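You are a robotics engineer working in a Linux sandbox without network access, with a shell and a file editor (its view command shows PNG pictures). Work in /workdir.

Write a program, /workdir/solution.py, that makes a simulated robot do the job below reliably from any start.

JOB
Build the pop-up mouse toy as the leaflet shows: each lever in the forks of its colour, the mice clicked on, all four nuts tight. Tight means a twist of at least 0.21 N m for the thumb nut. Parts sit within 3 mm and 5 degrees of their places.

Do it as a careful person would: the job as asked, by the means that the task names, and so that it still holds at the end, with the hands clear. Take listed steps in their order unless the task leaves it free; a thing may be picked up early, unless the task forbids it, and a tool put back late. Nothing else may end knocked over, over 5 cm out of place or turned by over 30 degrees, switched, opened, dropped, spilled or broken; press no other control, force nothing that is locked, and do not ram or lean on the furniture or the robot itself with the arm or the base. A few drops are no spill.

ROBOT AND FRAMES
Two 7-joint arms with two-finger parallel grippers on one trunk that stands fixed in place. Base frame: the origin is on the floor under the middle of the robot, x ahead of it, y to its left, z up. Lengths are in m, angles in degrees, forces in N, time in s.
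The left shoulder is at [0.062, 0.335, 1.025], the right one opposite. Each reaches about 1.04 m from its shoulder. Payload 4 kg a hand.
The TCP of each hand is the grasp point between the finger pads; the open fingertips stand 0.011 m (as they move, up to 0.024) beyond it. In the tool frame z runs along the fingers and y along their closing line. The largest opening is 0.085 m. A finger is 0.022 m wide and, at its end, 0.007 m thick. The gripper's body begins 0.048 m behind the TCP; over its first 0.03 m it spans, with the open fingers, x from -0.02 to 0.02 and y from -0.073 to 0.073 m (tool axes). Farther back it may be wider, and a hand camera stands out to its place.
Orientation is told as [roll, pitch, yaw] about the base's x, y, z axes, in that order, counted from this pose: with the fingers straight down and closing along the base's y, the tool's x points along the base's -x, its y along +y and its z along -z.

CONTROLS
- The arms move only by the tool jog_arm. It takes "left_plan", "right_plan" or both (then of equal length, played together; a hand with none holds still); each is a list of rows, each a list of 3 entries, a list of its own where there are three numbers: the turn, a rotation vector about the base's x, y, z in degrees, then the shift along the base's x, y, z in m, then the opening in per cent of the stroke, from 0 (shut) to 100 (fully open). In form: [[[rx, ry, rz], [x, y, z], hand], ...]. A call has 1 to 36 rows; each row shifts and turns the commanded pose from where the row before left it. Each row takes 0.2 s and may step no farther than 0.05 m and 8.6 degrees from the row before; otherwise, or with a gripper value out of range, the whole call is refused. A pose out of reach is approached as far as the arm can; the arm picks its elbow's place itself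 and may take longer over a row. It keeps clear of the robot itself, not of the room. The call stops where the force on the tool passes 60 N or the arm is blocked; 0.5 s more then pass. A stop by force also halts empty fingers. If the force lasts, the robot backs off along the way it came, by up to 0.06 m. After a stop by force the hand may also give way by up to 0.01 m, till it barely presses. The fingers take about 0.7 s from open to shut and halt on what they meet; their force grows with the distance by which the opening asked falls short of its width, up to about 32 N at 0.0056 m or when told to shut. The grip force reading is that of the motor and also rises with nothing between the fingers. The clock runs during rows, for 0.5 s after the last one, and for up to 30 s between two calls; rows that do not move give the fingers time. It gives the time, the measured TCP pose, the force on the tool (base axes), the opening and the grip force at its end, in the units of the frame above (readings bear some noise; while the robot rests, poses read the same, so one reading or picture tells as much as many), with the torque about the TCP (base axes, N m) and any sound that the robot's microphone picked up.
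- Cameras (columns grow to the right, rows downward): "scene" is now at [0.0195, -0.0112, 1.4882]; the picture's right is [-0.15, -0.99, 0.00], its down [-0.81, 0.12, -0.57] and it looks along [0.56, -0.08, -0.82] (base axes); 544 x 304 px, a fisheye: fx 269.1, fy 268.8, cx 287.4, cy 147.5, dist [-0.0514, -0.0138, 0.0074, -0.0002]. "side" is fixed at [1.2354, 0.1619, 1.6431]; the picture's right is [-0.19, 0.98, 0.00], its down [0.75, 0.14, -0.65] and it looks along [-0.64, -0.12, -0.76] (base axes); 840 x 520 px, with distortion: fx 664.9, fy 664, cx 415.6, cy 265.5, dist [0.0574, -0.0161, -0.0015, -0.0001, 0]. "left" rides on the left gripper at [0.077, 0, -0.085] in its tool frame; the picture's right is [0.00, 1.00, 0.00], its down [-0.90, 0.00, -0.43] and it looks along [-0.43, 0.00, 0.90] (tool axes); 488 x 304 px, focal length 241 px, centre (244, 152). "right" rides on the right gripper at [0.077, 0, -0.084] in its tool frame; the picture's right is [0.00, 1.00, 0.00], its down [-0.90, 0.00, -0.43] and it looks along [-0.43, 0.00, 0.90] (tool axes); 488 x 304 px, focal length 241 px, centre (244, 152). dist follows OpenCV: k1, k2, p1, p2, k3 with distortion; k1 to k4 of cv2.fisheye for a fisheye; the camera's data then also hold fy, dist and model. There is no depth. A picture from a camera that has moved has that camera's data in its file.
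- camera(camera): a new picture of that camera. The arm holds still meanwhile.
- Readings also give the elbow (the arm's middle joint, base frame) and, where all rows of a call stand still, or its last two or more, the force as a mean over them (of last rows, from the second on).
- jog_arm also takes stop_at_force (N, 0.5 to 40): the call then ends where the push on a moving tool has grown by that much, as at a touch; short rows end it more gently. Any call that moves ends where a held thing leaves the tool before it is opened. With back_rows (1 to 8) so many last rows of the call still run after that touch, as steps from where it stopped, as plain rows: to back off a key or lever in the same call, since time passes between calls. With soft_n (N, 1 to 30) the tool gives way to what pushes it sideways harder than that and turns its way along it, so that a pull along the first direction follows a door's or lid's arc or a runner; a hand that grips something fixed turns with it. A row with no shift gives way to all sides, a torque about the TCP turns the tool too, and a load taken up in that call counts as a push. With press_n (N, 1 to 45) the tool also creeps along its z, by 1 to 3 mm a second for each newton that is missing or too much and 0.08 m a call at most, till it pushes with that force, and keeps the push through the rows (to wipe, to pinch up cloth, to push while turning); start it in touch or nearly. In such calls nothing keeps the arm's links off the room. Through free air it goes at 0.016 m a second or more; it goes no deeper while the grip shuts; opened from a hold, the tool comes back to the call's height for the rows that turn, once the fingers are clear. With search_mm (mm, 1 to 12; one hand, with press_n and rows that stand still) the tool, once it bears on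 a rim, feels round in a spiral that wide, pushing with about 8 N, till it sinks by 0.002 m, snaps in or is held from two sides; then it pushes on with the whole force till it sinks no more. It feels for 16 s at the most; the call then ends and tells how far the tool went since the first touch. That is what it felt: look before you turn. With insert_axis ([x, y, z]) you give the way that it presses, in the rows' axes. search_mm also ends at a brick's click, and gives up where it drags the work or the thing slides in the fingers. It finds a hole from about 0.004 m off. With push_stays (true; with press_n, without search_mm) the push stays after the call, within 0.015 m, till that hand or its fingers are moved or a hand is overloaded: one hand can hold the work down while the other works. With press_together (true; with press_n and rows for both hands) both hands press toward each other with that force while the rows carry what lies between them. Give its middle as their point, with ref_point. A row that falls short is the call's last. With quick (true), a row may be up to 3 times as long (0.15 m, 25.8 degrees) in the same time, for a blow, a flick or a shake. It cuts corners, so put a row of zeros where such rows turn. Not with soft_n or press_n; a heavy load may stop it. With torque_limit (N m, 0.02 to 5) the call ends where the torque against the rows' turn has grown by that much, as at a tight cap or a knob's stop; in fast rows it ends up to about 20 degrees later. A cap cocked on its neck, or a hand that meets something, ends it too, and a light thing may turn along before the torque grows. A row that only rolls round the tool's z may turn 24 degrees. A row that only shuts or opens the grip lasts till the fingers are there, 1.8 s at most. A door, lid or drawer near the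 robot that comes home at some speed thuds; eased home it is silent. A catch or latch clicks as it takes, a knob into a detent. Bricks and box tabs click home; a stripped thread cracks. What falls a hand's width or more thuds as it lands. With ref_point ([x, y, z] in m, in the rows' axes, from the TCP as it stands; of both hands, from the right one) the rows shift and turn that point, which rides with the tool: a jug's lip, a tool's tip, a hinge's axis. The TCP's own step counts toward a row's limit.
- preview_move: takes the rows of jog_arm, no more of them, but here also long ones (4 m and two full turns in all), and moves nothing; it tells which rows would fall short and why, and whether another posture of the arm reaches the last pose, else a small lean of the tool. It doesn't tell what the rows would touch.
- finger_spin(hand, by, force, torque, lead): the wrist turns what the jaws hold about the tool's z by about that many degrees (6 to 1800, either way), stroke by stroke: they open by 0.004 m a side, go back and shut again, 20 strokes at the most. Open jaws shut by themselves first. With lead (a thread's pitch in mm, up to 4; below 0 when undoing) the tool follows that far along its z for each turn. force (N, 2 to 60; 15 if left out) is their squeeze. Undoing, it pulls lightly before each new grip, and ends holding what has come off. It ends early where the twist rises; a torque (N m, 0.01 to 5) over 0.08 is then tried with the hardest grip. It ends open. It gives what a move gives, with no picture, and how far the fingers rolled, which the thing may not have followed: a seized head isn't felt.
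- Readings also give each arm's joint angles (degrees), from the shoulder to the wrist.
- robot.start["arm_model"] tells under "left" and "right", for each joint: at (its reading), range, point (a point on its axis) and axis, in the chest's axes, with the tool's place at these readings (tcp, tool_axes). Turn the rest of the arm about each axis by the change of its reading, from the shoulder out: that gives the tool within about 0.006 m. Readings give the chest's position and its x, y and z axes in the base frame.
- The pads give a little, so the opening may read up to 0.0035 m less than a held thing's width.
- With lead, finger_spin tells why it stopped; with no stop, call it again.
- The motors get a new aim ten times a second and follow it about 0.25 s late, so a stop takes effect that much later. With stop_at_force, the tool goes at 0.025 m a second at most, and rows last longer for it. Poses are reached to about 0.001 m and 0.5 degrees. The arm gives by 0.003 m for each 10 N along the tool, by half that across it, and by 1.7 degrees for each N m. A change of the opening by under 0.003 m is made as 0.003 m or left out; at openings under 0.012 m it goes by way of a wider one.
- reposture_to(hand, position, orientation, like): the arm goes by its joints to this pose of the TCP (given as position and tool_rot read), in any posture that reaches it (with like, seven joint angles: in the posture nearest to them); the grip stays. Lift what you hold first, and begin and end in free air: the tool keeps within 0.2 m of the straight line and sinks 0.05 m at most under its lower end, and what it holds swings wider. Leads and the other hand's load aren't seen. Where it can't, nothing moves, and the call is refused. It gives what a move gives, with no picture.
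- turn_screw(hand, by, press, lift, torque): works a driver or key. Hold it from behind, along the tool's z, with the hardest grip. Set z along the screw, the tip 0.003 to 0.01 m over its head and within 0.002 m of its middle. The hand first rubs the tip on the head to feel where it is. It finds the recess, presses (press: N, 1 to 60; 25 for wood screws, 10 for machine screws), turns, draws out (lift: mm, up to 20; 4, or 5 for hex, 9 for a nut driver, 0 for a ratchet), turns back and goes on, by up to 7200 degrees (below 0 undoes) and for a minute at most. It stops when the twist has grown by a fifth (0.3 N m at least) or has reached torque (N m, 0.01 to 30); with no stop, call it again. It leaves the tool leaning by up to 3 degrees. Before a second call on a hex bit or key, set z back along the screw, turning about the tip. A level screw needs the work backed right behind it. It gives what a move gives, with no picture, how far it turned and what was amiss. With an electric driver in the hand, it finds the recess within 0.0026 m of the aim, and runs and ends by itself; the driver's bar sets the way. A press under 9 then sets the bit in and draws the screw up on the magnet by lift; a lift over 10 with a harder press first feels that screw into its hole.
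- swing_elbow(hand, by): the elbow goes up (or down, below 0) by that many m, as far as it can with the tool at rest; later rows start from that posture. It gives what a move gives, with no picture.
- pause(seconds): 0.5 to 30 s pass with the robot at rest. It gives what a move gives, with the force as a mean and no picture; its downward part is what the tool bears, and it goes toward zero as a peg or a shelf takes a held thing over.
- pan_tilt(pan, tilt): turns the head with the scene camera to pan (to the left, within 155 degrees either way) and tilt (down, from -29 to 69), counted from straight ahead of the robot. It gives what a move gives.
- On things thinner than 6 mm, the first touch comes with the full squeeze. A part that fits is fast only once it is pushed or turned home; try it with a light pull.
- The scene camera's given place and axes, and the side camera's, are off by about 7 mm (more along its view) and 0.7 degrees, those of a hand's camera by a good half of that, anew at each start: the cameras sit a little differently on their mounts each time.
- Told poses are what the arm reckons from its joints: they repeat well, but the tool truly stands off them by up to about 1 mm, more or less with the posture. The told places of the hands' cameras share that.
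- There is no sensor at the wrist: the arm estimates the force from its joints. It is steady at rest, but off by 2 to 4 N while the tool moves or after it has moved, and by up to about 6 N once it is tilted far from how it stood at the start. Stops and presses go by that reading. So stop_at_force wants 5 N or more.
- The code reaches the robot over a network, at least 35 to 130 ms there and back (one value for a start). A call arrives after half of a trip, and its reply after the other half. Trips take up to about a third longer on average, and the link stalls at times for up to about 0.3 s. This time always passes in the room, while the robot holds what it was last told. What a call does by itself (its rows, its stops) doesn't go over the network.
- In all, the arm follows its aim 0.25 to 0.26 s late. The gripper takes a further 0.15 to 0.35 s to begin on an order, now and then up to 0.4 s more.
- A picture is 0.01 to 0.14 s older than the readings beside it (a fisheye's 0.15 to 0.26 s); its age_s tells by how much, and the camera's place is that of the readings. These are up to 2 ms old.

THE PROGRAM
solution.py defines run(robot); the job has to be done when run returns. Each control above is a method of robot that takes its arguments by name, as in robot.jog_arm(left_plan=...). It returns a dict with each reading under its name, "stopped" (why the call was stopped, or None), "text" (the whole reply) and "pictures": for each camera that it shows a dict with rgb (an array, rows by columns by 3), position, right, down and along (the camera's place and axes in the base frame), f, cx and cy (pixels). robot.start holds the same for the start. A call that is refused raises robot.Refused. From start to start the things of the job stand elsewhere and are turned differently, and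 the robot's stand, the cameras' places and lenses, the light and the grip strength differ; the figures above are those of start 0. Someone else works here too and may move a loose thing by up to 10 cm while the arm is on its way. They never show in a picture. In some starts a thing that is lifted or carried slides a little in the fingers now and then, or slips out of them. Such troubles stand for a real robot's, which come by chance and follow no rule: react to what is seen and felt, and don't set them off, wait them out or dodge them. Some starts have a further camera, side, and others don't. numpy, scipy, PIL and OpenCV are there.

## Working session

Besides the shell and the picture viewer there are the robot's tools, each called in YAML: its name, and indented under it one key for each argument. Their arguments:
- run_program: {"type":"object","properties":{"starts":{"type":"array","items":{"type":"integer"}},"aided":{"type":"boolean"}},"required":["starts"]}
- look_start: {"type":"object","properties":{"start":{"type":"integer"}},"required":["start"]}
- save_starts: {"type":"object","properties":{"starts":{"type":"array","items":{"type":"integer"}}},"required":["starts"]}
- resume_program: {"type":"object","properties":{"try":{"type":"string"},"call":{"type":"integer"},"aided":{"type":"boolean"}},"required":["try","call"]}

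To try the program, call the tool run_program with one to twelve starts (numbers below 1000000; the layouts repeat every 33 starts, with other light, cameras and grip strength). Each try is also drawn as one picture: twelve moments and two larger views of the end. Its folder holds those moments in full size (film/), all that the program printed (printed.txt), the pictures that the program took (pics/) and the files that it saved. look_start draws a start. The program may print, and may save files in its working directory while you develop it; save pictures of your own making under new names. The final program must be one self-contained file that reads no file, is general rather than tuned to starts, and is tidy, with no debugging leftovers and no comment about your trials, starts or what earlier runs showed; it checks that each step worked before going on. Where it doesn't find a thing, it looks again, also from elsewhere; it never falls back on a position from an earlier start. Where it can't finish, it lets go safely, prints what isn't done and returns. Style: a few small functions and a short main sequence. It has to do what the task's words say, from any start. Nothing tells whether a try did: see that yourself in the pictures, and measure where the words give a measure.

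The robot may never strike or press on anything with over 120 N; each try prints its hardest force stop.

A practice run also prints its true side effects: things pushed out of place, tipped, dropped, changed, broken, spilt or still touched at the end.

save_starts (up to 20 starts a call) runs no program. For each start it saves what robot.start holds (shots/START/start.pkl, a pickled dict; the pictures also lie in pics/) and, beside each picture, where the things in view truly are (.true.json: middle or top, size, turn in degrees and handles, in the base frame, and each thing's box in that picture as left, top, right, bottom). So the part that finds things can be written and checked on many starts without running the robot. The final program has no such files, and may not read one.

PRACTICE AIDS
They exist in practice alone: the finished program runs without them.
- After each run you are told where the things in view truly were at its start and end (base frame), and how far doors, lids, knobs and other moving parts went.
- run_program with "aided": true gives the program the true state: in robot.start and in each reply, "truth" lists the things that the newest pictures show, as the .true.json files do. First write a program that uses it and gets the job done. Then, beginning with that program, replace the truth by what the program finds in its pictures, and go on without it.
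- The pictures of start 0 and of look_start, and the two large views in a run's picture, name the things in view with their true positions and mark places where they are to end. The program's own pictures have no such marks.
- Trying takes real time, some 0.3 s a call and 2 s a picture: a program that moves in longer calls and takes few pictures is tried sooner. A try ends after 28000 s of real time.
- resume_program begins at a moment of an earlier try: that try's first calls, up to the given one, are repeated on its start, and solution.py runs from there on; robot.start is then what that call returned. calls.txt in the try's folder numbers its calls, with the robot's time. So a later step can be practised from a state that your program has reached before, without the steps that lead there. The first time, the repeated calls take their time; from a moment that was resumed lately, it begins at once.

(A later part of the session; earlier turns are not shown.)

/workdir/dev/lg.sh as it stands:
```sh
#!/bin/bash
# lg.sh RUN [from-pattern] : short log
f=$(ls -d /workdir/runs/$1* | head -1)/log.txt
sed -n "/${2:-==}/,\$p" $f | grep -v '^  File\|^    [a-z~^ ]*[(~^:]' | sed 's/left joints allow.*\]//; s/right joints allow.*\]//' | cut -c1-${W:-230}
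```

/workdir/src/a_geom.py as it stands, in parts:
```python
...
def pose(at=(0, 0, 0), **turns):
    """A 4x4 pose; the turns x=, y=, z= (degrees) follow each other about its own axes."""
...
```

run_program:
  starts: [132,133,134,135,136,137]
  aided: true

```text
start 132: the program ran to its end; ended at 2104 s after 845 calls; force stops 0; side effects: none; picture: runs/016_start132/film.png
truly, at the start (base frame, m): toy base middle [0.7, 0.004, 0.795], turned -87.0 degrees; red paddle lever middle [0.704, 0.283, 0.78], turned -90.0 degrees; green paddle lever middle [0.743, 0.46, 0.776], turned -33.0 degrees; blue paddle lever middle [0.704, 0.219, 0.78], turned -90.0 degrees; white paddle lever middle [0.704, 0.347, 0.78], turned -90.0 degrees; wooden spacer middle [0.611, -0.499, 0.778], turned -15.0 degrees; wooden spacer middle [0.64, -0.263, 0.783], turned -90.0 degrees; wooden spacer middle [0.64, -0.327, 0.783], turned -90.0 degrees; wooden spacer middle [0.505, -0.015, 0.778], turned -124.0 degrees; cheese board middle [0.735, -0.295, 0.775], turned -90.0 degrees; mouse head middle [0.597, 0.251, 0.766], turned -108.0 degrees; mouse head middle [0.57, 0.347, 0.768], turned -90.0 degrees; mouse head middle [0.482, 0.368, 0.76], turned -138.0 degrees; mouse head middle [0.622, 0.526, 0.76], turned 87.0 degrees; thumb nut middle [0.563, -0.302, 0.762], turned -141.0 degrees; thumb nut middle [0.561, -0.074, 0.757], turned 21.0 degrees
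truly, at the end (base frame, m): toy base middle [0.655, -0.057, 0.801], turned -88.0 degrees; red paddle lever middle [0.619, 0.011, 0.797], turned -90.0 degrees; green paddle lever middle [0.62, -0.035, 0.8], turned -89.0 degrees; blue paddle lever middle [0.621, -0.081, 0.803], turned -88.0 degrees; white paddle lever middle [0.622, -0.127, 0.805], turned -86.0 degrees; wooden spacer middle [0.639, -0.162, 0.804], turned -4.0 degrees; wooden spacer middle [0.708, -0.16, 0.804], turned -102.0 degrees; wooden spacer middle [0.634, 0.046, 0.792], turned -36.0 degrees; wooden spacer middle [0.702, 0.047, 0.792], turned -166.0 degrees; cheese board middle [0.67, -0.056, 0.83], turned -89.0 degrees; mouse head middle [0.675, 0.012, 0.817], turned -90.0 degrees; mouse head middle [0.676, -0.033, 0.819], turned -87.0 degrees; mouse head middle [0.677, -0.078, 0.822], turned -88.0 degrees; mouse head middle [0.678, -0.122, 0.825], turned -86.0 degrees; thumb nut middle [0.707, -0.157, 0.847], turned -119.0 degrees; thumb nut middle [0.604, -0.364, 0.762], turned 59.0 degrees
Starting over from the last good step: the fingers met something beside the base.
Starting over from the last good step: the fingers met something beside the base.
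Starting over from the last good step: the fingers met something beside the base.
Starting over from the last good step: the fingers met something beside the base.
Starting over from the last good step: the fingers met something beside the base.
Starting over from the last good step: the fingers met something beside the base.
Starting over from the last good step: the fingers met something beside the base.
Starting over from the last good step: stopped in row 6 (right hand): the held thing left the tool; the commanded pose is now the measured one.
Starting over from the last good step: the base or a tray is not to be seen.
Starting over from the last good step: the base or a tray is not to be seen.
Not fitted: rear right nut, front left nut, front right nut

start 133: the program ran to its end; ended at 1342 s after 630 calls; force stops 0; side effects: none; picture: runs/016_start133/film.png
truly, at the start (base frame, m): toy base middle [0.759, 0.074, 0.795], turned -99.0 degrees; red paddle lever middle [0.754, 0.333, 0.78], turned -90.0 degrees; green paddle lever middle [0.738, 0.522, 0.773], turned 118.0 degrees; blue paddle lever middle [0.754, 0.269, 0.78], turned -90.0 degrees; white paddle lever middle [0.754, 0.397, 0.78], turned -90.0 degrees; wooden spacer middle [0.546, -0.065, 0.759], turned 23.0 degrees; wooden spacer middle [0.69, -0.213, 0.783], turned -90.0 degrees; wooden spacer middle [0.69, -0.277, 0.783], turned -90.0 degrees; wooden spacer middle [0.542, -0.189, 0.778], turned 16.0 degrees; cheese board middle [0.785, -0.245, 0.775], turned -90.0 degrees; mouse head middle [0.617, 0.475, 0.765], turned -146.0 degrees; mouse head middle [0.62, 0.397, 0.768], turned -90.0 degrees; mouse head middle [0.546, 0.321, 0.76], turned -120.0 degrees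; mouse head middle [0.587, 0.196, 0.761], turned 106.0 degrees; thumb nut middle [0.565, 0.047, 0.757], turned -77.0 degrees; thumb nut middle [0.615, -0.027, 0.757], turned -178.0 degrees
truly, at the end (base frame, m): toy base middle [0.662, 0.073, 0.795], turned -99.0 degrees; red paddle lever middle [0.639, 0.146, 0.795], turned -99.0 degrees; green paddle lever middle [0.632, 0.101, 0.795], turned -99.0 degrees; blue paddle lever middle [0.625, 0.056, 0.795], turned -99.0 degrees; white paddle lever middle [0.618, 0.011, 0.795], turned -99.0 degrees; wooden spacer middle [0.599, 0.432, 0.783], turned 172.0 degrees; wooden spacer middle [0.69, -0.213, 0.783], turned -90.0 degrees; wooden spacer middle [0.69, -0.277, 0.783], turned -90.0 degrees; wooden spacer middle [0.542, -0.189, 0.778], turned 16.0 degrees; cheese board middle [0.785, -0.245, 0.775], turned -90.0 degrees; mouse head middle [0.617, 0.475, 0.765], turned -146.0 degrees; mouse head middle [0.62, 0.397, 0.768], turned -90.0 degrees; mouse head middle [0.694, 0.138, 0.815], turned -128.0 degrees; mouse head middle [0.613, -0.335, 0.768], turned -62.0 degrees; thumb nut middle [0.571, -0.084, 0.757], turned -150.0 degrees; thumb nut middle [0.655, 0.435, 0.762], turned -180.0 degrees
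Starting over from the last good step: the green lever is not where it was.
Starting over from the last good step: the fingers missed the mouse.
Starting over from the last good step: no way to move the mouse.
Starting over from the last good step: no way to move the mouse.
Starting over from the last good step: no way to move the mouse.
Starting over from the last good step: no way to move the mouse.
Starting over from the last good step: no way to move the mouse.
Starting over from the last good step: no way to move the mouse.
Starting over from the last good step: no way to move the mouse.
Starting over from the last good step: no way to move the mouse.
Not fitted: mouse on the red lever, mouse on the green lever, mouse on the blue lever, mouse on the white lever, rear left spacer, rear right spacer, front left spacer, front right spacer, cheese board, rear left nut, rear right nut, front left nut, front right nut

start 134: the program ran to its end; ended at 1008 s after 501 calls; force stops 0; side effects: none; picture: runs/016_start134/film.png
truly, at the start (base frame, m): toy base middle [0.57, 0.102, 0.795], turned -93.0 degrees; red paddle lever middle [0.604, 0.383, 0.78], turned -90.0 degrees; green paddle lever middle [0.531, 0.522, 0.777], turned 76.0 degrees; blue paddle lever middle [0.604, 0.319, 0.78], turned -90.0 degrees; white paddle lever middle [0.604, 0.447, 0.78], turned -90.0 degrees; wooden spacer middle [0.474, -0.288, 0.783], turned 46.0 degrees; wooden spacer middle [0.54, -0.163, 0.783], turned -90.0 degrees; wooden spacer middle [0.54, -0.227, 0.783], turned -90.0 degrees; wooden spacer middle [0.551, -0.123, 0.783], turned 66.0 degrees; cheese board middle [0.635, -0.195, 0.775], turned -90.0 degrees; mouse head middle [0.63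, 0.615, 0.76], turned 92.0 degrees; mouse head middle [0.47, 0.447, 0.768], turned -90.0 degrees; mouse head middle [0.418, 0.17, 0.76], turned -142.0 degrees; mouse head middle [0.386, 0.487, 0.761], turned 21.0 degrees; thumb nut middle [0.741, -0.069, 0.757], turned -65.0 degrees; thumb nut middle [0.429, -0.208, 0.763], turned 52.0 degrees
truly, at the end (base frame, m): toy base middle [0.57, 0.102, 0.795], turned -93.0 degrees; red paddle lever middle [0.541, 0.172, 0.795], turned -93.0 degrees; green paddle lever middle [0.542, 0.525, 0.763], turned -103.0 degrees; blue paddle lever middle [0.535, 0.081, 0.795], turned -93.0 degrees; white paddle lever middle [0.538, 0.126, 0.795], turned -93.0 degrees; wooden spacer middle [0.474, -0.288, 0.783], turned 46.0 degrees; wooden spacer middle [0.54, -0.163, 0.783], turned -90.0 degrees; wooden spacer middle [0.54, -0.227, 0.783], turned -90.0 degrees; wooden spacer middle [0.551, -0.123, 0.783], turned 66.0 degrees; cheese board middle [0.635, -0.195, 0.775], turned -90.0 degrees; mouse head middle [0.63, 0.615, 0.76], turned 92.0 degrees; mouse head middle [0.47, 0.447, 0.768], turned -90.0 degrees; mouse head middle [0.418, 0.17, 0.76], turned -142.0 degrees; mouse head middle [0.386, 0.487, 0.761], turned 21.0 degrees; thumb nut middle [0.741, -0.069, 0.757], turned -65.0 degrees; thumb nut middle [0.429, -0.208, 0.763], turned 52.0 degrees
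Starting over from the last good step: stopped in row 6 (left hand): the held thing left the tool; the commanded pose is now the measured one.
Starting over from the last good step: no white lever is to be seen.
Starting over from the last good step: no white lever is to be seen.
Starting over from the last good step: no white lever is to be seen.
Starting over from the last good step: no white lever is to be seen.
Starting over from the last good step: no white lever is to be seen.
Starting over from the last good step: no white lever is to be seen.
Starting over from the last good step: no white lever is to be seen.
Starting over from the last good step: no white lever is to be seen.
Starting over from the last good step: no white lever is to be seen.
Not fitted: white lever, mouse on the red lever, mouse on the green lever, mouse on the blue lever, mouse on the white lever, rear left spacer, rear right spacer, front left spacer, front right spacer, cheese board, rear left nut, rear right nut, front left nut, front right nut

start 135: the program ran to its end; ended at 1397 s after 650 calls; force stops 1, the hardest at 74 N; side effects: none; picture: runs/016_start135/film.png
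truly, at the start (base frame, m): toy base middle [0.597, -0.049, 0.795], turned -89.0 degrees; red paddle lever middle [0.604, 0.233, 0.78], turned -90.0 degrees; green paddle lever middle [0.465, 0.439, 0.766], turned 113.0 degrees; blue paddle lever middle [0.604, 0.169, 0.78], turned -90.0 degrees; white paddle lever middle [0.604, 0.297, 0.78], turned -90.0 degrees; wooden spacer middle [0.395, -0.279, 0.778], turned -22.0 degrees; wooden spacer middle [0.54, -0.313, 0.783], turned -90.0 degrees; wooden spacer middle [0.54, -0.377, 0.783], turned -90.0 degrees; wooden spacer middle [0.415, -0.502, 0.778], turned 77.0 degrees; cheese board middle [0.635, -0.345, 0.775], turned -90.0 degrees; mouse head middle [0.503, 0.154, 0.766], turned 63.0 degrees; mouse head middle [0.47, 0.297, 0.768], turned -90.0 degrees; mouse head middle [0.399, 0.292, 0.76], turned -126.0 degrees; mouse head middle [0.739, 0.066, 0.76], turned 43.0 degrees; thumb nut middle [0.466, -0.161, 0.757], turned 120.0 degrees; thumb nut middle [0.714, -0.16, 0.757], turned 158.0 degrees
truly, at the end (base frame, m): toy base middle [0.598, -0.049, 0.795], turned -89.0 degrees; red paddle lever middle [0.563, 0.019, 0.795], turned -89.0 degrees; green paddle lever middle [0.564, -0.027, 0.795], turned -88.0 degrees; blue paddle lever middle [0.564, -0.073, 0.795], turned -90.0 degrees; white paddle lever middle [0.565, -0.119, 0.795], turned -89.0 degrees; wooden spacer middle [0.395, -0.279, 0.778], turned -22.0 degrees; wooden spacer middle [0.54, -0.313, 0.783], turned -90.0 degrees; wooden spacer middle [0.54, -0.377, 0.783], turned -90.0 degrees; wooden spacer middle [0.415, -0.502, 0.778], turned 77.0 degrees; cheese board middle [0.635, -0.345, 0.775], turned -90.0 degrees; mouse head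 middle [0.619, -0.024, 0.815], turned -89.0 degrees; mouse head middle [0.62, -0.073, 0.815], turned -92.0 degrees; mouse head middle [0.423, 0.281, 0.76], turned 30.0 degrees; mouse head middle [0.619, 0.02, 0.815], turned -89.0 degrees; thumb nut middle [0.434, -0.116, 0.757], turned 164.0 degrees; thumb nut middle [0.714, -0.16, 0.757], turned 158.0 degrees
Starting over from the last good step: the fingers missed the mouse.
Starting over from the last good step: the fingers missed the mouse.
Starting over from the last good step: the fingers missed the mouse.
Starting over from the last good step: the fingers missed the mouse.
Starting over from the last good step: the fingers missed the mouse.
Starting over from the last good step: no way to move the mouse.
Starting over from the last good step: no way to move the mouse.
Starting over from the last good step: no way to move the mouse.
Starting over from the last good step: no way to move the mouse.
Starting over from the last good step: no way to move the mouse.
Not fitted: mouse on the white lever, rear left spacer, rear right spacer, front left spacer, front right spacer, cheese board, rear left nut, rear right nut, front left nut, front right nut

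start 136: the program ran to its end; ended at 1739 s after 816 calls; force stops 0; side effects: none; picture: runs/016_start136/film.png
truly, at the start (base frame, m): toy base middle [0.611, 0.067, 0.795], turned -100.0 degrees; red paddle lever middle [0.604, 0.333, 0.78], turned -90.0 degrees; green paddle lever middle [0.604, 0.461, 0.78], turned -90.0 degrees; blue paddle lever middle [0.536, 0.258, 0.779], turned -73.0 degrees; white paddle lever middle [0.604, 0.397, 0.78], turned -90.0 degrees; wooden spacer middle [0.514, -0.125, 0.783], turned -95.0 degrees; wooden spacer middle [0.54, -0.213, 0.783], turned -90.0 degrees; wooden spacer middle [0.54, -0.277, 0.783], turned -90.0 degrees; wooden spacer middle [0.472, -0.33, 0.783], turned 40.0 degrees; cheese board middle [0.635, -0.245, 0.775], turned -90.0 degrees; mouse head middle [0.533, 0.571, 0.76], turned 66.0 degrees; mouse head middle [0.47, 0.397, 0.768], turned -90.0 degrees; mouse head middle [0.719, 0.547, 0.76], turned 49.0 degrees; mouse head middle [0.424, 0.563, 0.76], turned 109.0 degrees; thumb nut middle [0.463, -0.237, 0.762], turned 142.0 degrees; thumb nut middle [0.427, -0.096, 0.76], turned -18.0 degrees
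truly, at the end (base frame, m): toy base middle [0.612, 0.066, 0.795], turned -100.0 degrees; red paddle lever middle [0.59, 0.139, 0.795], turned -100.0 degrees; green paddle lever middle [0.582, 0.095, 0.795], turned -98.0 degrees; blue paddle lever middle [0.575, 0.049, 0.795], turned -100.0 degrees; white paddle lever middle [0.565, -0.006, 0.783], turned -10.0 degrees; wooden spacer middle [0.514, -0.125, 0.783], turned -95.0 degrees; wooden spacer middle [0.54, -0.213, 0.783], turned -90.0 degrees; wooden spacer middle [0.54, -0.277, 0.783], turned -90.0 degrees; wooden spacer middle [0.472, -0.33, 0.783], turned 40.0 degrees; cheese board middle [0.635, -0.245, 0.775], turned -90.0 degrees; mouse head middle [0.63, 0.039, 0.815], turned -99.0 degrees; mouse head middle [0.645, 0.13, 0.815], turned -100.0 degrees; mouse head middle [0.638, 0.087, 0.815], turned -101.0 degrees; mouse head middle [0.62, -0.027, 0.79], turned -5.0 degrees; thumb nut middle [0.463, -0.237, 0.762], turned 142.0 degrees; thumb nut middle [0.427, -0.096, 0.76], turned -18.0 degrees
Starting over from the last good step: stopped in row 2 (left hand): the held thing left the tool; the commanded pose is now the measured one.
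Starting over from the last good step: the mouse on the white lever does not sit right.
Starting over from the last good step: the fingers missed the mouse.
Starting over from the last good step: no mouse is to be seen.
Starting over from the last good step: no mouse is to be seen.
Starting over from the last good step: the mouse is not where it was.
Starting over from the last good step: the mouse on the white lever is not to be seen in its place.
Starting over from the last good step: no mouse is to be seen.
Starting over from the last good step: no mouse is to be seen.
Starting over from the last good step: no mouse is to be seen.
Not fitted: mouse on the white lever, rear left spacer, rear right spacer, front left spacer, front right spacer, cheese board, rear left nut, rear right nut, front left nut, front right nut

start 137: the program ran to its end; ended at 1581 s after 756 calls; force stops 0; side effects: none; picture: runs/016_start137/film.png
truly, at the start (base frame, m): toy base middle [0.631, -0.044, 0.795], turned -90.0 degrees; red paddle lever middle [0.654, 0.233, 0.78], turned -90.0 degrees; green paddle lever middle [0.577, 0.42, 0.775], turned -9.0 degrees; blue paddle lever middle [0.654, 0.169, 0.78], turned -90.0 degrees; white paddle lever middle [0.654, 0.297, 0.78], turned -90.0 degrees; wooden spacer middle [0.766, -0.16, 0.778], turned 124.0 degrees; wooden spacer middle [0.59, -0.313, 0.783], turned -90.0 degrees; wooden spacer middle [0.59, -0.377, 0.783], turned -90.0 degrees; wooden spacer middle [0.586, -0.532, 0.778], turned 136.0 degrees; cheese board middle [0.685, -0.345, 0.775], turned -90.0 degrees; mouse head middle [0.766, 0.454, 0.76], turned -158.0 degrees; mouse head middle [0.52, 0.297, 0.768], turned -90.0 degrees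; mouse head middle [0.436, 0.317, 0.76], turned -144.0 degrees; mouse head middle [0.773, 0.084, 0.761], turned 68.0 degrees; thumb nut middle [0.548, -0.311, 0.762], turned 61.0 degrees; thumb nut middle [0.764, -0.086, 0.757], turned 170.0 degrees
truly, at the end (base frame, m): toy base middle [0.634, -0.044, 0.795], turned -90.0 degrees; red paddle lever middle [0.6, 0.026, 0.795], turned -89.0 degrees; green paddle lever middle [0.6, -0.021, 0.795], turned -92.0 degrees; blue paddle lever middle [0.6, -0.066, 0.795], turned -89.0 degrees; white paddle lever middle [0.6, -0.111, 0.795], turned -90.0 degrees; wooden spacer middle [0.683, 0.06, 0.792], turned 142.0 degrees; wooden spacer middle [0.683, -0.148, 0.792], turned -98.0 degrees; wooden spacer middle [0.59, -0.377, 0.783], turned -91.0 degrees; wooden spacer middle [0.586, -0.532, 0.778], turned 136.0 degrees; cheese board middle [0.685, -0.345, 0.775], turned -90.0 degrees; mouse head middle [0.656, -0.111, 0.815], turned -89.0 degrees; mouse head middle [0.656, -0.023, 0.815], turned -87.0 degrees; mouse head middle [0.656, -0.065, 0.815], turned -87.0 degrees; mouse head middle [0.656, 0.027, 0.815], turned -91.0 degrees; thumb nut middle [0.548, -0.311, 0.762], turned 61.0 degrees; thumb nut middle [0.764, -0.086, 0.757], turned 170.0 degrees
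Starting over from the last good step: the nut is not where it was.
Starting over from the last good step: the mouse is not where it was.
Starting over from the last good step: no way to move the mouse.
Starting over from the last good step: the base has moved.
Starting over from the last good step: the base has moved.
Starting over from the last good step: the base has moved.
Starting over from the last good step: the spacer is not where it was.
Starting over from the last good step: no way to move the spacer.
Starting over from the last good step: no way to move the spacer.
Starting over from the last good step: no way to move the spacer.
Not fitted: rear right spacer, front left spacer, front right spacer, cheese board, rear left nut, rear right nut, front left nut, front right nut
```

```bash
cd /workdir
cat > dev/sh.sh <<'E'
#!/bin/bash
# sh.sh RUN [from] : log without the plain moves
W=400 /workdir/dev/lg.sh "$1" "${2:-==}" | sed 's/ q\[[^]]*\]//; s/ M\[[^]]*\]//; s/{.stop_at_force.: \([0-9]*\)}/f\1/; s/jog_ar //; s/; the commanded pose.*//' | grep -v '^    settle' | awk '!/^  #/ || /STOP|heard|REFUSED|finger/ || ENVIRON["A"]' | cut -c1-${W:-200}
E
chmod +x dev/sh.sh; A=1 dev/sh.sh 016_start132 "- draw_base" | head -14; dev/sh.sh 016_start132 | grep -A9 -- '- draw_base' | grep 'plan\|STOP\|see_base' | head -30
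```

```text
- draw_base
plan 0.0s base right w28 pick [658.1 -21.1 803.0 180.0 0.1 3.3] lean 0 put [615.1 -21.1 803.0 180.0 0.1 3.3] lean 0 final True
  #55 t124 r 13  p[658.1 -20.6 871.0] r[0.0 -0.3 -176.5] F[-0.6 -0.2 -1.0] g85.1  
see_base [699.2 3.9 749.0 -0.1 0.4 3.1] d[-0.3 -0.5 0.7][-0.1 0.3 -0.2] err[-0.4 -0.1 -1.0] yaw0.1 tilt 0.4/0
- grip
  #57 t127 r 4  p[658.0 -21.8 871.2] r[0.0 -0.3 -177.1] F[-0.8 -0.2 -0.6] g41.6  
  #58 t128 r 3  p[658.0 -21.3 828.4] r[0.2 -0.4 -176.5] F[-0.7 0.5 -0.7] g41.6  
  #59 t130 r 8 f7 p[658.1 -20.6 808.9] r[0.0 -0.3 -176.8] F[0.2 0.9 -0.1] g41.6 STOP row 8 (right hand) touch 
!! grip: Mishap the fingers met something beside the base
!! draw_base: Mishap the fingers met something beside the base
!! make_room: Mishap the fingers met something beside the base
- clear_hands
  #60 t132 r 3  p[658.0 -21.4 808.9] r[0.0 -0.3 -176.8] F[0.3 0.9 -0.3] g41.6  
  #61 t133 r 2  p[657.7 -20.7 881.8] r[0.0 -0.3 -176.8] F[0.0 -0.4 -2.1] g41.6  
plan 0.0s base right w28 pick [658.1 -21.1 803.0 180.0 0.1 3.3] lean 0 put [615.1 -21.1 803.0 180.0 0.1 3.3] lean 0 final True
see_base [699.2 3.9 749.0 -0.1 0.4 3.1] d[-0.3 -0.5 0.7][-0.1 0.3 -0.2] err[-0.4 -0.1 -1.0] yaw0.1 tilt 0.4/0
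  #59 t130 r 8 f7 p[658.1 -20.6 808.9] r[0.0 -0.3 -176.8] F[0.2 0.9 -0.1] g41.6 STOP row 8 (right hand) touch 
plan 0.0s base left w28 pick [655.4 24.7 803.0 180.0 0.2 3.3] lean 0 put [612.4 24.7 803.0 180.0 0.2 3.3] lean 0 final True
see_base [699.7 4.5 749.1 0.0 0.0 3.2] d[0.2 0.2 1.0][0.1 -0.2 -0.1] err[-0.3 0.4 -0.9] yaw0.2 tilt 0.0/0
  #108 t230 l 8 f7 p[655.8 24.4 808.7] r[0.3 -0.1 -176.9] F[0.4 -0.6 -0.1] g41.6 STOP row 8 (left hand) touch 
plan 0.0s base left w28 pick [655.4 25.1 803.0 -179.9 0.3 3.3] lean 0 put [607.4 25.1 803.0 -179.9 0.3 3.3] lean 0 final True
see_base [699.6 4.4 749.0 0.0 0.0 3.2] d[0.2 -0.3 0.9][-0.0 -0.3 -0.1] err[-0.3 0.3 -1.0] yaw0.2 tilt 0.0/0
  #157 t330 l 8 f7 p[655.5 24.9 808.5] r[0.1 0.0 -176.6] F[-0.2 -0.3 0.9] g41.6 STOP row 8 (left hand) touch 
plan 0.0s base right w28 pick [658.0 -20.9 803.2 180.0 0.1 3.3] lean 0 put [615.0 -20.9 803.2 180.0 0.1 3.3] lean 0 final True
see_base [699.3 3.8 749.2 -0.0 0.4 3.1] d[-0.2 -0.7 0.8][-0.0 0.3 -0.2] err[-0.4 -0.2 -0.8] yaw0.1 tilt 0.4/0
  #206 t431 r 8 f7 p[658.4 -21.5 808.9] r[0.1 -0.3 -177.2] F[-1.3 0.6 0.0] g42.0 STOP row 8 (right hand) touch 
plan 0.0s base left w28 pick [655.3 25.1 803.2 -179.9 0.4 3.3] lean 0 put [607.3 25.1 803.2 -179.9 0.4 3.3] lean 0 final True
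see_base [699.8 4.5 749.0 -0.0 0.1 3.3] d[0.6 -0.2 0.8][-0.1 -0.3 -0.0] err[-0.2 0.5 -1.0] yaw0.3 tilt 0.1/0
  #255 t530 l 8 f7 p[655.9 25.1 808.7] r[0.1 0.5 -176.7] F[-0.3 -1.1 0.2] g41.6 STOP row 8 (left hand) touch 
plan 0.0s base right w28 pick [658.0 -21.0 803.1 180.0 0.3 3.3] lean 0 put [610.0 -21.0 803.1 180.0 0.3 3.3] lean 0 final True
see_base [699.3 4.1 749.2 -0.0 0.4 3.1] d[-0.1 -0.2 1.0][-0.0 0.1 -0.1] err[-0.4 0.1 -0.8] yaw0.1 tilt 0.4/0
  #304 t631 r 8 f7 p[658.3 -20.6 808.9] r[0.0 -0.4 -176.9] F[-1.2 0.7 0.7] g41.6 STOP row 8 (right hand) touch 
plan 0.0s base left w28 pick [654.5 -21.2 803.0 180.0 9.7 -176.7] lean 10 put [606.5 -21.2 803.0 180.0 9.7 -176.7] lean 10 final True
see_base [700.1 4.5 749.4 -0.0 0.1 3.2] d[1.0 0.1 1.1][-0.0 -0.2 -0.1] err[0.2 0.5 -0.6] yaw0.2 tilt 0.1/0
  #353 t733 l 8 f7 p[656.3 -20.9 808.3] r[0.1 -9.9 3.3] F[1.8 -1.0 -0.1] g42.0 STOP row 8 (left hand) touch 
plan 0.0s base left w28 pick [651.6 24.8 802.8 180.0 9.8 -176.7] lean 10 put [608.6 24.8 802.8 180.0 9.8 -176.7] lean 10 final True
see_base [700.1 4.8 749.4 0.0 0.1 3.3] d[0.9 0.2 1.1][-0.0 -0.1 -0.1] err[0.1 0.8 -0.6] yaw0.3 tilt 0.1/0
see_base [658.2 4.6 749.3 0.0 0.1 3.4] d[0.8 -1.1 0.5][0.0 0.1 0.1] err[0.3 0.6 -0.7] yaw0.4 tilt 0.1/0
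plan 0.3s red lever left w12 pick [753.0 283.0 789.1 180.0 0.1 0.1] lean 0 put [669.2 74.3 804.3 -180.0 0.1 3.4] lean 0 final True
plan 0.3s red lever left w12 pick [752.0 283.0 789.3 180.0 -0.1 0.1] lean 0 put [669.2 74.3 804.3 -180.0 0.1 3.4] lean 0 final True
```

View /workdir/runs/016_start132/film.png

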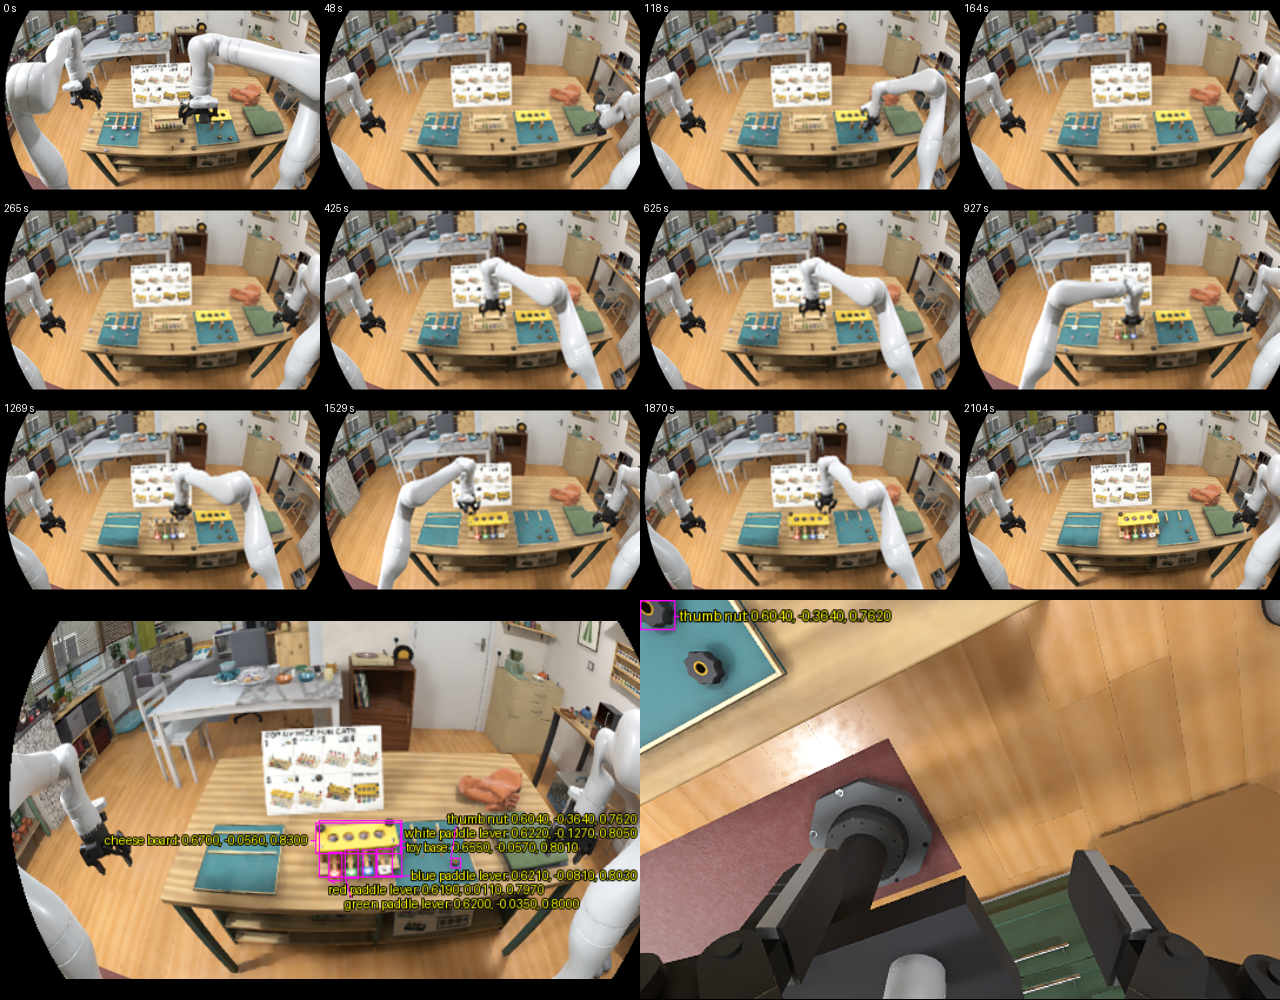

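```bash
cd /workdir; A=1 W=220 dev/sh.sh 016_start132 "== rear left nut" | head -75; dev/sh.sh 016_start132 | grep '^over\|^misfit\|^inspect' | awk '{$1=$1};1' | cut -c1-170 | grep -v 'inspect.*True' | head -70
```

```text
== rear left nut (state at call 693, t1437)
- take
plan 1.7s nut left w29 pick [500.5 -135.6 776.9 179.8 0.7 -20.4] lean 1 put [702.5 109.3 855.8 -179.9 -0.1 -26.7] lean 0 final True
  #694 t1444 r 19  p[400.2 -560.2 999.7] r[-0.2 0.0 155.0] F[-1.9 0.8 -2.2] g85.1  
  #695 t1449 l 21  p[500.8 -135.9 827.0] r[0.1 -0.8 159.6] F[1.1 -1.2 -0.9] g85.1  
see_part nut [501.5 -135.5 757.6 -0.0 0.1 130.3] d[1.3 0.2 0.3][0.2 -0.7 45.6] err[-61.5 166.5 -4.4] yaw-178.7 tilt 0.1/0
plan 2.0s nut left w29 pick [501.5 -135.4 777.2 180.0 -0.1 -19.7] lean 0 put [702.5 109.3 855.8 -179.9 -0.1 -26.7] lean 0 final True
- grip
  #697 t1454 l 4  p[501.0 -135.2 827.2] r[-0.2 0.1 160.4] F[0.8 -1.1 -0.8] g43.0  
  #698 t1455 l 2  p[502.1 -135.4 802.0] r[-0.2 0.1 160.4] F[1.1 -1.0 -0.6] g43.0  
  #699 t1457 l 8 f7 p[501.4 -135.1 776.9] r[0.3 0.2 160.4] F[0.6 -0.4 0.0] g43.0  
  #700 t1459 l 3  p[501.3 -135.1 777.0] r[0.3 0.2 160.4] F[0.5 -0.4 0.2] g28.0  
- line_up
  #701 t1462 l 13  p[702.7 109.3 887.4] r[0.1 -0.1 153.5] F[0.4 -0.5 -0.5] g28.0  
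see_held [702.3 109.8 866.9 -0.2 0.9 123.5] d[-0.3 0.5 -0.9][-0.6 -0.8 0.0] score 0.68 err[139.3 411.8 104.9] yaw174.5 tilt 0.9/0
see_base [658.9 3.6 750.5 -0.2 0.0 3.5] d[0.1 1.1 -0.1][-0.2 0.1 0.2] err[0.9 -0.2 0.5] yaw0.5 tilt 0.2/0
- lower
  #703 t1464 l 3  p[702.9 110.3 873.5] r[-0.1 -0.7 153.5] F[-0.2 -0.6 -0.4] g28.0  
  #704 t1467 l 15 f6 p[703.2 110.3 862.3] r[-0.1 -0.7 153.5] F[-0.4 0.1 0.1] g28.0 STOP row 14 (left hand) touch 
over nut [0.1 0.3 6.1]
- screw_home
  #705 t1529 finger l  {'by': 1800, 'lead': 1.25, 'torque': 0.3} p[703.1 110.8 859.9] r[1.0 0.1 -6.8] F[0.2 0.3 0.1] g42.0  fingers rolled: 880.0 | strokes: 6
over nut [0.0 0.8 3.7]
  #706 t1590 finger l  {'by': 1800, 'lead': 1.25, 'torque': 0.3} p[703.8 112.5 858.7] r[1.0 0.0 -7.0] F[0.8 -0.1 0.1] g42.0  fingers rolled: 720.0 | strokes: 5
over nut [0.7 2.5 2.5]
  #707 t1654 finger l  {'by': 1800, 'lead': 1.25, 'torque': 0.3} p[703.6 113.1 857.3] r[-1.1 -0.9 141.9] F[0.3 0.0 -0.7] g42.0 STOP the twist at the wrist rose to the torque asked for fingers rolled: 553.0 | strokes: 6 |
- let_go
  #708 t1655 l 3  p[703.6 113.1 857.2] r[-1.1 -0.9 141.9] F[0.3 -0.1 -0.8] g42.0  
  #709 t1656 l 4  p[703.6 113.1 892.5] r[-1.1 -0.9 141.8] F[1.3 0.5 0.0] g42.0  
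  #710 t1658 l 4  p[704.0 113.3 907.1] r[-1.1 -0.7 141.8] F[1.0 -0.8 0.4] g85.1  
see_base [659.5 6.9 749.9 -0.2 -0.1 3.1] d[0.6 3.3 -0.6][-0.0 -0.1 -0.4] err[0.4 0.0 -0.1] yaw0.1 tilt 0.2/0
misfit rear left nut [0.5 -0.6 1.1 -1.7 2.2 108.7] across 0.8 up 1.1 turn 2.8 fast True err[141.2 415.2 74.2] yaw162.8 tilt 2.9/0
see_mounted rear left nut [-0.2 0.0 0.0 -0.0 0.0 108.5] err[140.5 415.7 73.1] yaw162.6 tilt 0.2/0
inspect rear left nut True
== rear right nut (state at call 711, t1658)
- take
plan 1.4s nut right w29 pick [561.3 -302.1 782.5 -179.3 -1.4 -21.3] lean 2 put [714.9 -93.9 855.3 179.8 -0.0 18.1] lean 0 final True
  #712 t1665 l 17  p[399.4 559.6 1000.1] r[-0.1 0.1 -154.7] F[0.1 -0.3 0.4] g85.1  
  #713 t1668 r 12  p[560.8 -301.6 832.7] r[-0.7 1.4 158.6] F[-0.8 -0.6 -0.9] g85.1  
see_part nut [562.0 -302.1 762.6 0.0 0.0 -5.6] d[0.2 0.0 -0.3][-0.1 1.5 0.7] err[-1.0 -0.1 0.6] yaw45.4 tilt 0.0/0
plan 1.1s nut right w29 pick [562.0 -302.1 782.2 -180.0 0.0 -20.6] lean 0 put [714.9 -93.9 855.3 179.8 -0.0 18.1] lean 0 final True
- grip
  #715 t1670 r 4  p[562.5 -301.7 832.8] r[-0.2 0.0 159.4] F[-1.4 -0.6 -1.3] g42.7  
  #716 t1672 r 2  p[562.0 -302.3 807.2] r[-0.2 0.0 159.4] F[0.0 -0.3 -1.7] g42.7  
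  #717 t1674 r 8 f7 p[561.5 -302.1 782.0] r[-0.2 0.0 159.4] F[-0.5 -0.3 -1.1] g42.7  
  #718 t1675 r 3  p[561.8 -302.5 782.4] r[0.1 0.1 159.4] F[-0.7 -0.4 -1.9] g28.7  
- line_up
  #719 t1678 r 11  p[714.8 -93.9 886.8] r[0.2 -0.2 -162.1] F[-1.5 -0.4 -1.9] g28.7  
see_held [715.3 -93.7 866.7 -0.5 -1.1 32.8] d[0.6 0.3 -0.5][0.4 -1.3 -0.1] score 0.65 err[-0.7 -0.7 -0.3] yaw45.8 tilt 1.2/0
see_base [658.8 6.2 750.1 -0.1 -0.0 3.0] d[-0.7 -0.7 0.2][0.1 0.0 -0.1] err[-0.2 -0.7 0.1] yaw-0.0 tilt 0.1/0
- lower
  #721 t1680 r 3  p[713.9 -95.0 873.0] r[0.3 -1.4 -161.6] F[-0.1 -0.5 -2.1] g28.7  
  #722 t1684 r 15 f6 p[714.0 -95.0 862.7] r[0.2 -1.4 -162.1] F[0.9 0.1 -1.6] g28.7 STOP row 14 (right hand) touch 
over nut [0.0 0.0 6.8]
- screw_home
  #723 t1746 finger r  {'by': 1800, 'lead': 1.25, 'torque': 0.3} p[708.0 -99.1 860.7] r[1.4 1.5 38.1] F[-0.7 -0.6 -2.8] g42.7  fingers rolled: 880.0 | strokes: 6
over nut [-6.0 -4.1 4.8]
  #724 t1806 finger r  {'by': 1800, 'lead': 1.25, 'torque': 0.3} p[707.2 -100.4 858.5] r[1.1 1.0 37.9] F[0.0 -0.1 -1.8] g43.7  fingers rolled: 720.0 | strokes: 5
over nut [-6.8 -5.4 2.6]
  #725 t1870 finger r  {'by': 1800, 'lead': 1.25, 'torque': 0.3} p[707.9 -100.4 856.6] r[-0.5 -1.5 -175.0] F[-1.7 0.0 -1.3] g43.7 STOP the twist at the wrist rose to the torque asked for fingers rolled: 553.0 | strokes: 
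- let_go
  #726 t1871 r 3  p[707.9 -100.4 856.6] r[-0.5 -1.5 -175.0] F[-1.7 -0.1 -1.4] g43.7  
  #727 t1872 r 4  p[707.5 -100.6 891.4] r[-0.5 -1.5 -175.0] F[-0.9 -0.9 -2.4] g43.7  
  #728 t1874 r 4  p[707.8 -100.6 906.2] r[-0.6 -1.3 -175.0] F[-0.6 -1.4 -2.1] g84.7  
see_base [654.8 10.4 749.4 -0.1 -0.2 1.2] d[-4.0 4.2 -0.7][-0.0 -0.1 -1.8] err[-1.3 7.5 -0.6] yaw0.2 tilt 0.2/0
misfit rear right nut [-1.8 -6.9 -2.8 6.7 1.6 19.9] across 7.2 up -2.8 turn 6.9 fast True err[-3.0 0.7 -2.6] yaw45.1 tilt 6.7/0
inspect rear right nut False
misfit rear right nut [-1.8 -6.9 -2.8 6.7 1.6 19.9] across 7.2 up -2.8 turn 6.9 fast True err[-3.0 0.7 -2.6] yaw45.1 tilt 6.7/0
- take
plan 0.9s nut right w29 pick [706.3 -101.2 851.9 -173.5 1.5 21.1] lean 7 put [706.7 -92.3 854.8 179.8 -0.1 31.2] lean 0 final True
  #730 t1877 r 6  p[706.6 -101.2 901.9] r[-6.3 -1.5 -159.1] F[0.0 -0.9 -3.1] g84.7  
see_part nut [707.8 -100.5 835.9 1.4 0.7 66.1] d[2.8 -1.2 3.5][-3.2 -4.3 45.0] err[-0.2 -0.5 0.9] yaw90.1 tilt 1.6/0
plan 1.7s nut right w29 pick [708.3 -100.5 855.5 -179.5 1.5 21.1] lean 2 put [706.7 -92.3 854.8 179.8 -0.1 31.2] lean 0 final True
- grip
  #732 t1881 r 4  p[708.9 -100.4 902.1] r[-0.6 -1.5 -159.2] F[-1.5 0.3 -3.3] g42.7  
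over red lever [0.1 0.2 1.3]
misfit red lever [-0.1 0.3 -0.6 0.2 0.1 -0.0] across 0.3 up -0.6 turn 0.2 fast False err[-0.6 0.3 -1.5] yaw0.3 tilt 0.3/0
over green lever [0.0 -0.1 -0.3]
misfit green lever [-0.4 0.1 -1.1 0.4 0.6 -0.0] across 0.4 up -1.1 turn 0.7 fast False err[-1.2 0.4 -2.1] yaw0.3 tilt 0.9/0
over blue lever [0.1 -0.2 0.0]
misfit blue lever [-0.1 -0.1 -1.0 0.8 0.5 0.1] across 0.2 up -1.0 turn 1.0 fast False err[-0.3 0.0 -2.1] yaw0.4 tilt 0.9/0
over white lever [-0.7 -0.6 -0.8]
misfit white lever [-0.6 -0.6 -1.3 0.2 0.5 -0.2] across 0.8 up -1.3 turn 0.6 fast False err[-1.1 -0.3 -2.3] yaw0.1 tilt 0.5/0
over mouse [-0.1 0.3 7.4]
over mouse [-0.2 0.4 7.4]
over mouse [0.1 0.7 5.4]
misfit mouse on the red lever [0.1 0.9 1.1 -2.4 2.5 -0.1] across 0.7 up 1.1 turn 3.5 fast True err[0.0 -1.0 0.6] yaw0.1 tilt 3.8/3
over mouse [-0.0 -0.1 6.2]
over mouse [-0.0 -0.3 6.3]
over mouse [0.2 -1.0 4.9]
misfit mouse on the green lever [-0.4 0.6 -0.5 0.1 0.7 3.1] across 0.9 up -0.5 turn 3.4 fast True err[-1.0 1.5 -1.5] yaw0.5 tilt 0.8/0
over mouse [0.1 -0.2 8.2]
over mouse [0.1 -0.0 8.3]
over mouse [0.3 0.4 6.0]
over mouse [0.9 2.8 2.1]
misfit mouse on the blue lever [0.6 0.6 2.1 -4.4 0.5 5.4] across 0.9 up 2.1 turn 6.9 fast True err[-0.5 -0.8 1.2] yaw-0.4 tilt 4.6/4
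inspect mouse on the blue lever False
misfit mouse on the blue lever [0.6 0.6 2.1 -4.4 0.5 5.4] across 0.9 up 2.1 turn 6.9 fast True err[-0.5 -0.8 1.2] yaw-0.4 tilt 4.6/4
misfit mouse on the blue lever [0.6 1.0 2.5 0.5 0.2 0.1] across 1.2 up 2.5 turn 0.6 fast True err[-0.6 -0.4 1.4] yaw0.3 tilt 0.4/1
over mouse [-0.4 0.1 7.3]
over mouse [-0.4 -0.1 7.3]
over mouse [-0.4 -0.5 5.3]
over mouse [1.1 -2.0 2.9]
misfit mouse on the white lever [-0.1 -1.9 1.7 1.6 3.5 -1.9] across 1.0 up 1.7 turn 4.0 fast True err[0.6 0.9 0.9] yaw0.4 tilt 3.7/4
inspect mouse on the white lever False
misfit mouse on the white lever [-0.1 -1.9 1.7 1.6 3.5 -1.9] across 1.0 up 1.7 turn 4.0 fast True err[0.6 0.9 0.9] yaw0.4 tilt 3.7/4
misfit mouse on the white lever [0.3 -1.9 1.8 -0.3 -0.3 -0.3] across 1.0 up 1.8 turn 0.6 fast True err[-0.4 -0.4 1.2] yaw0.3 tilt 0.5/1
over spacer [0.0 -0.1 55.4]
over spacer [0.1 -0.5 0.5]
misfit rear left spacer [-0.1 0.2 -1.1 0.3 0.9 -41.8] across 0.2 up -1.1 turn 0.9 fast False err[-0.2 0.4 -1.5] yaw35.8 tilt 0.9/0
over spacer [0.5 0.0 55.9]
over spacer [0.5 0.0 -0.6]
misfit rear right spacer [-1.3 -0.1 -2.4 -1.9 2.1 -13.3] across 1.3 up -2.4 turn 2.8 fast False err[-2.3 -0.1 -2.3] yaw0.2 tilt 3.0/0
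over spacer [0.7 0.4 56.2]
over spacer [0.7 0.5 -1.0]
misfit front left spacer [0.5 0.6 0.6 -0.5 0.5 54.0] across 0.7 up 0.6 turn 0.7 fast False err[0.1 -0.2 0.3] yaw1.5 tilt 0.8/0
over spacer [-0.0 -0.2 55.7]
over spacer [-0.1 0.3 0.1]
misfit front right spacer [-0.5 -0.2 -0.4 0.2 1.0 27.8] across 0.5 up -0.4 turn 1.0 fast False err[-1.4 -0.6 -0.8] yaw-56.8 tilt 1.2/0
over board [0.3 -0.1 0.2]
misfit cheese board [-0.2 -0.6 -0.7 0.4 -0.2 180.0] across 0.6 up -0.7 turn 0.5 fast False err[0.5 -1.1 -0.1] yaw-179.7 tilt 0.4/0
over nut [0.1 0.3 6.1]
over nut [0.0 0.8 3.7]
over nut [0.7 2.5 2.5]
misfit rear left nut [0.5 -0.6 1.1 -1.7 2.2 108.7] across 0.8 up 1.1 turn 2.8 fast True err[141.2 415.2 74.2] yaw162.8 tilt 2.9/0
over nut [0.0 0.0 6.8]
over nut [-6.0 -4.1 4.8]
over nut [-6.8 -5.4 2.6]
misfit rear right nut [-1.8 -6.9 -2.8 6.7 1.6 19.9] across 7.2 up -2.8 turn 6.9 fast True err[-3.0 0.7 -2.6] yaw45.1 tilt 6.7/0
inspect rear right nut False
misfit rear right nut [-1.8 -6.9 -2.8 6.7 1.6 19.9] across 7.2 up -2.8 turn 6.9 fast True err[-3.0 0.7 -2.6] yaw45.1 tilt 6.7/0
over nut [0.1 -0.0 9.8]
misfit rear right nut [1.9 -0.9 0.5 0.9 3.0 64.9] across 2.1 up 0.5 turn 3.1 fast False err[0.1 -0.4 1.3] yaw90.5 tilt 3.2/0
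inspect rear right nut False
misfit rear right nut [1.9 -0.9 0.5 0.9 3.0 64.9] across 2.1 up 0.5 turn 3.1 fast False err[0.1 -0.4 1.3] yaw90.5 tilt 3.2/0
```

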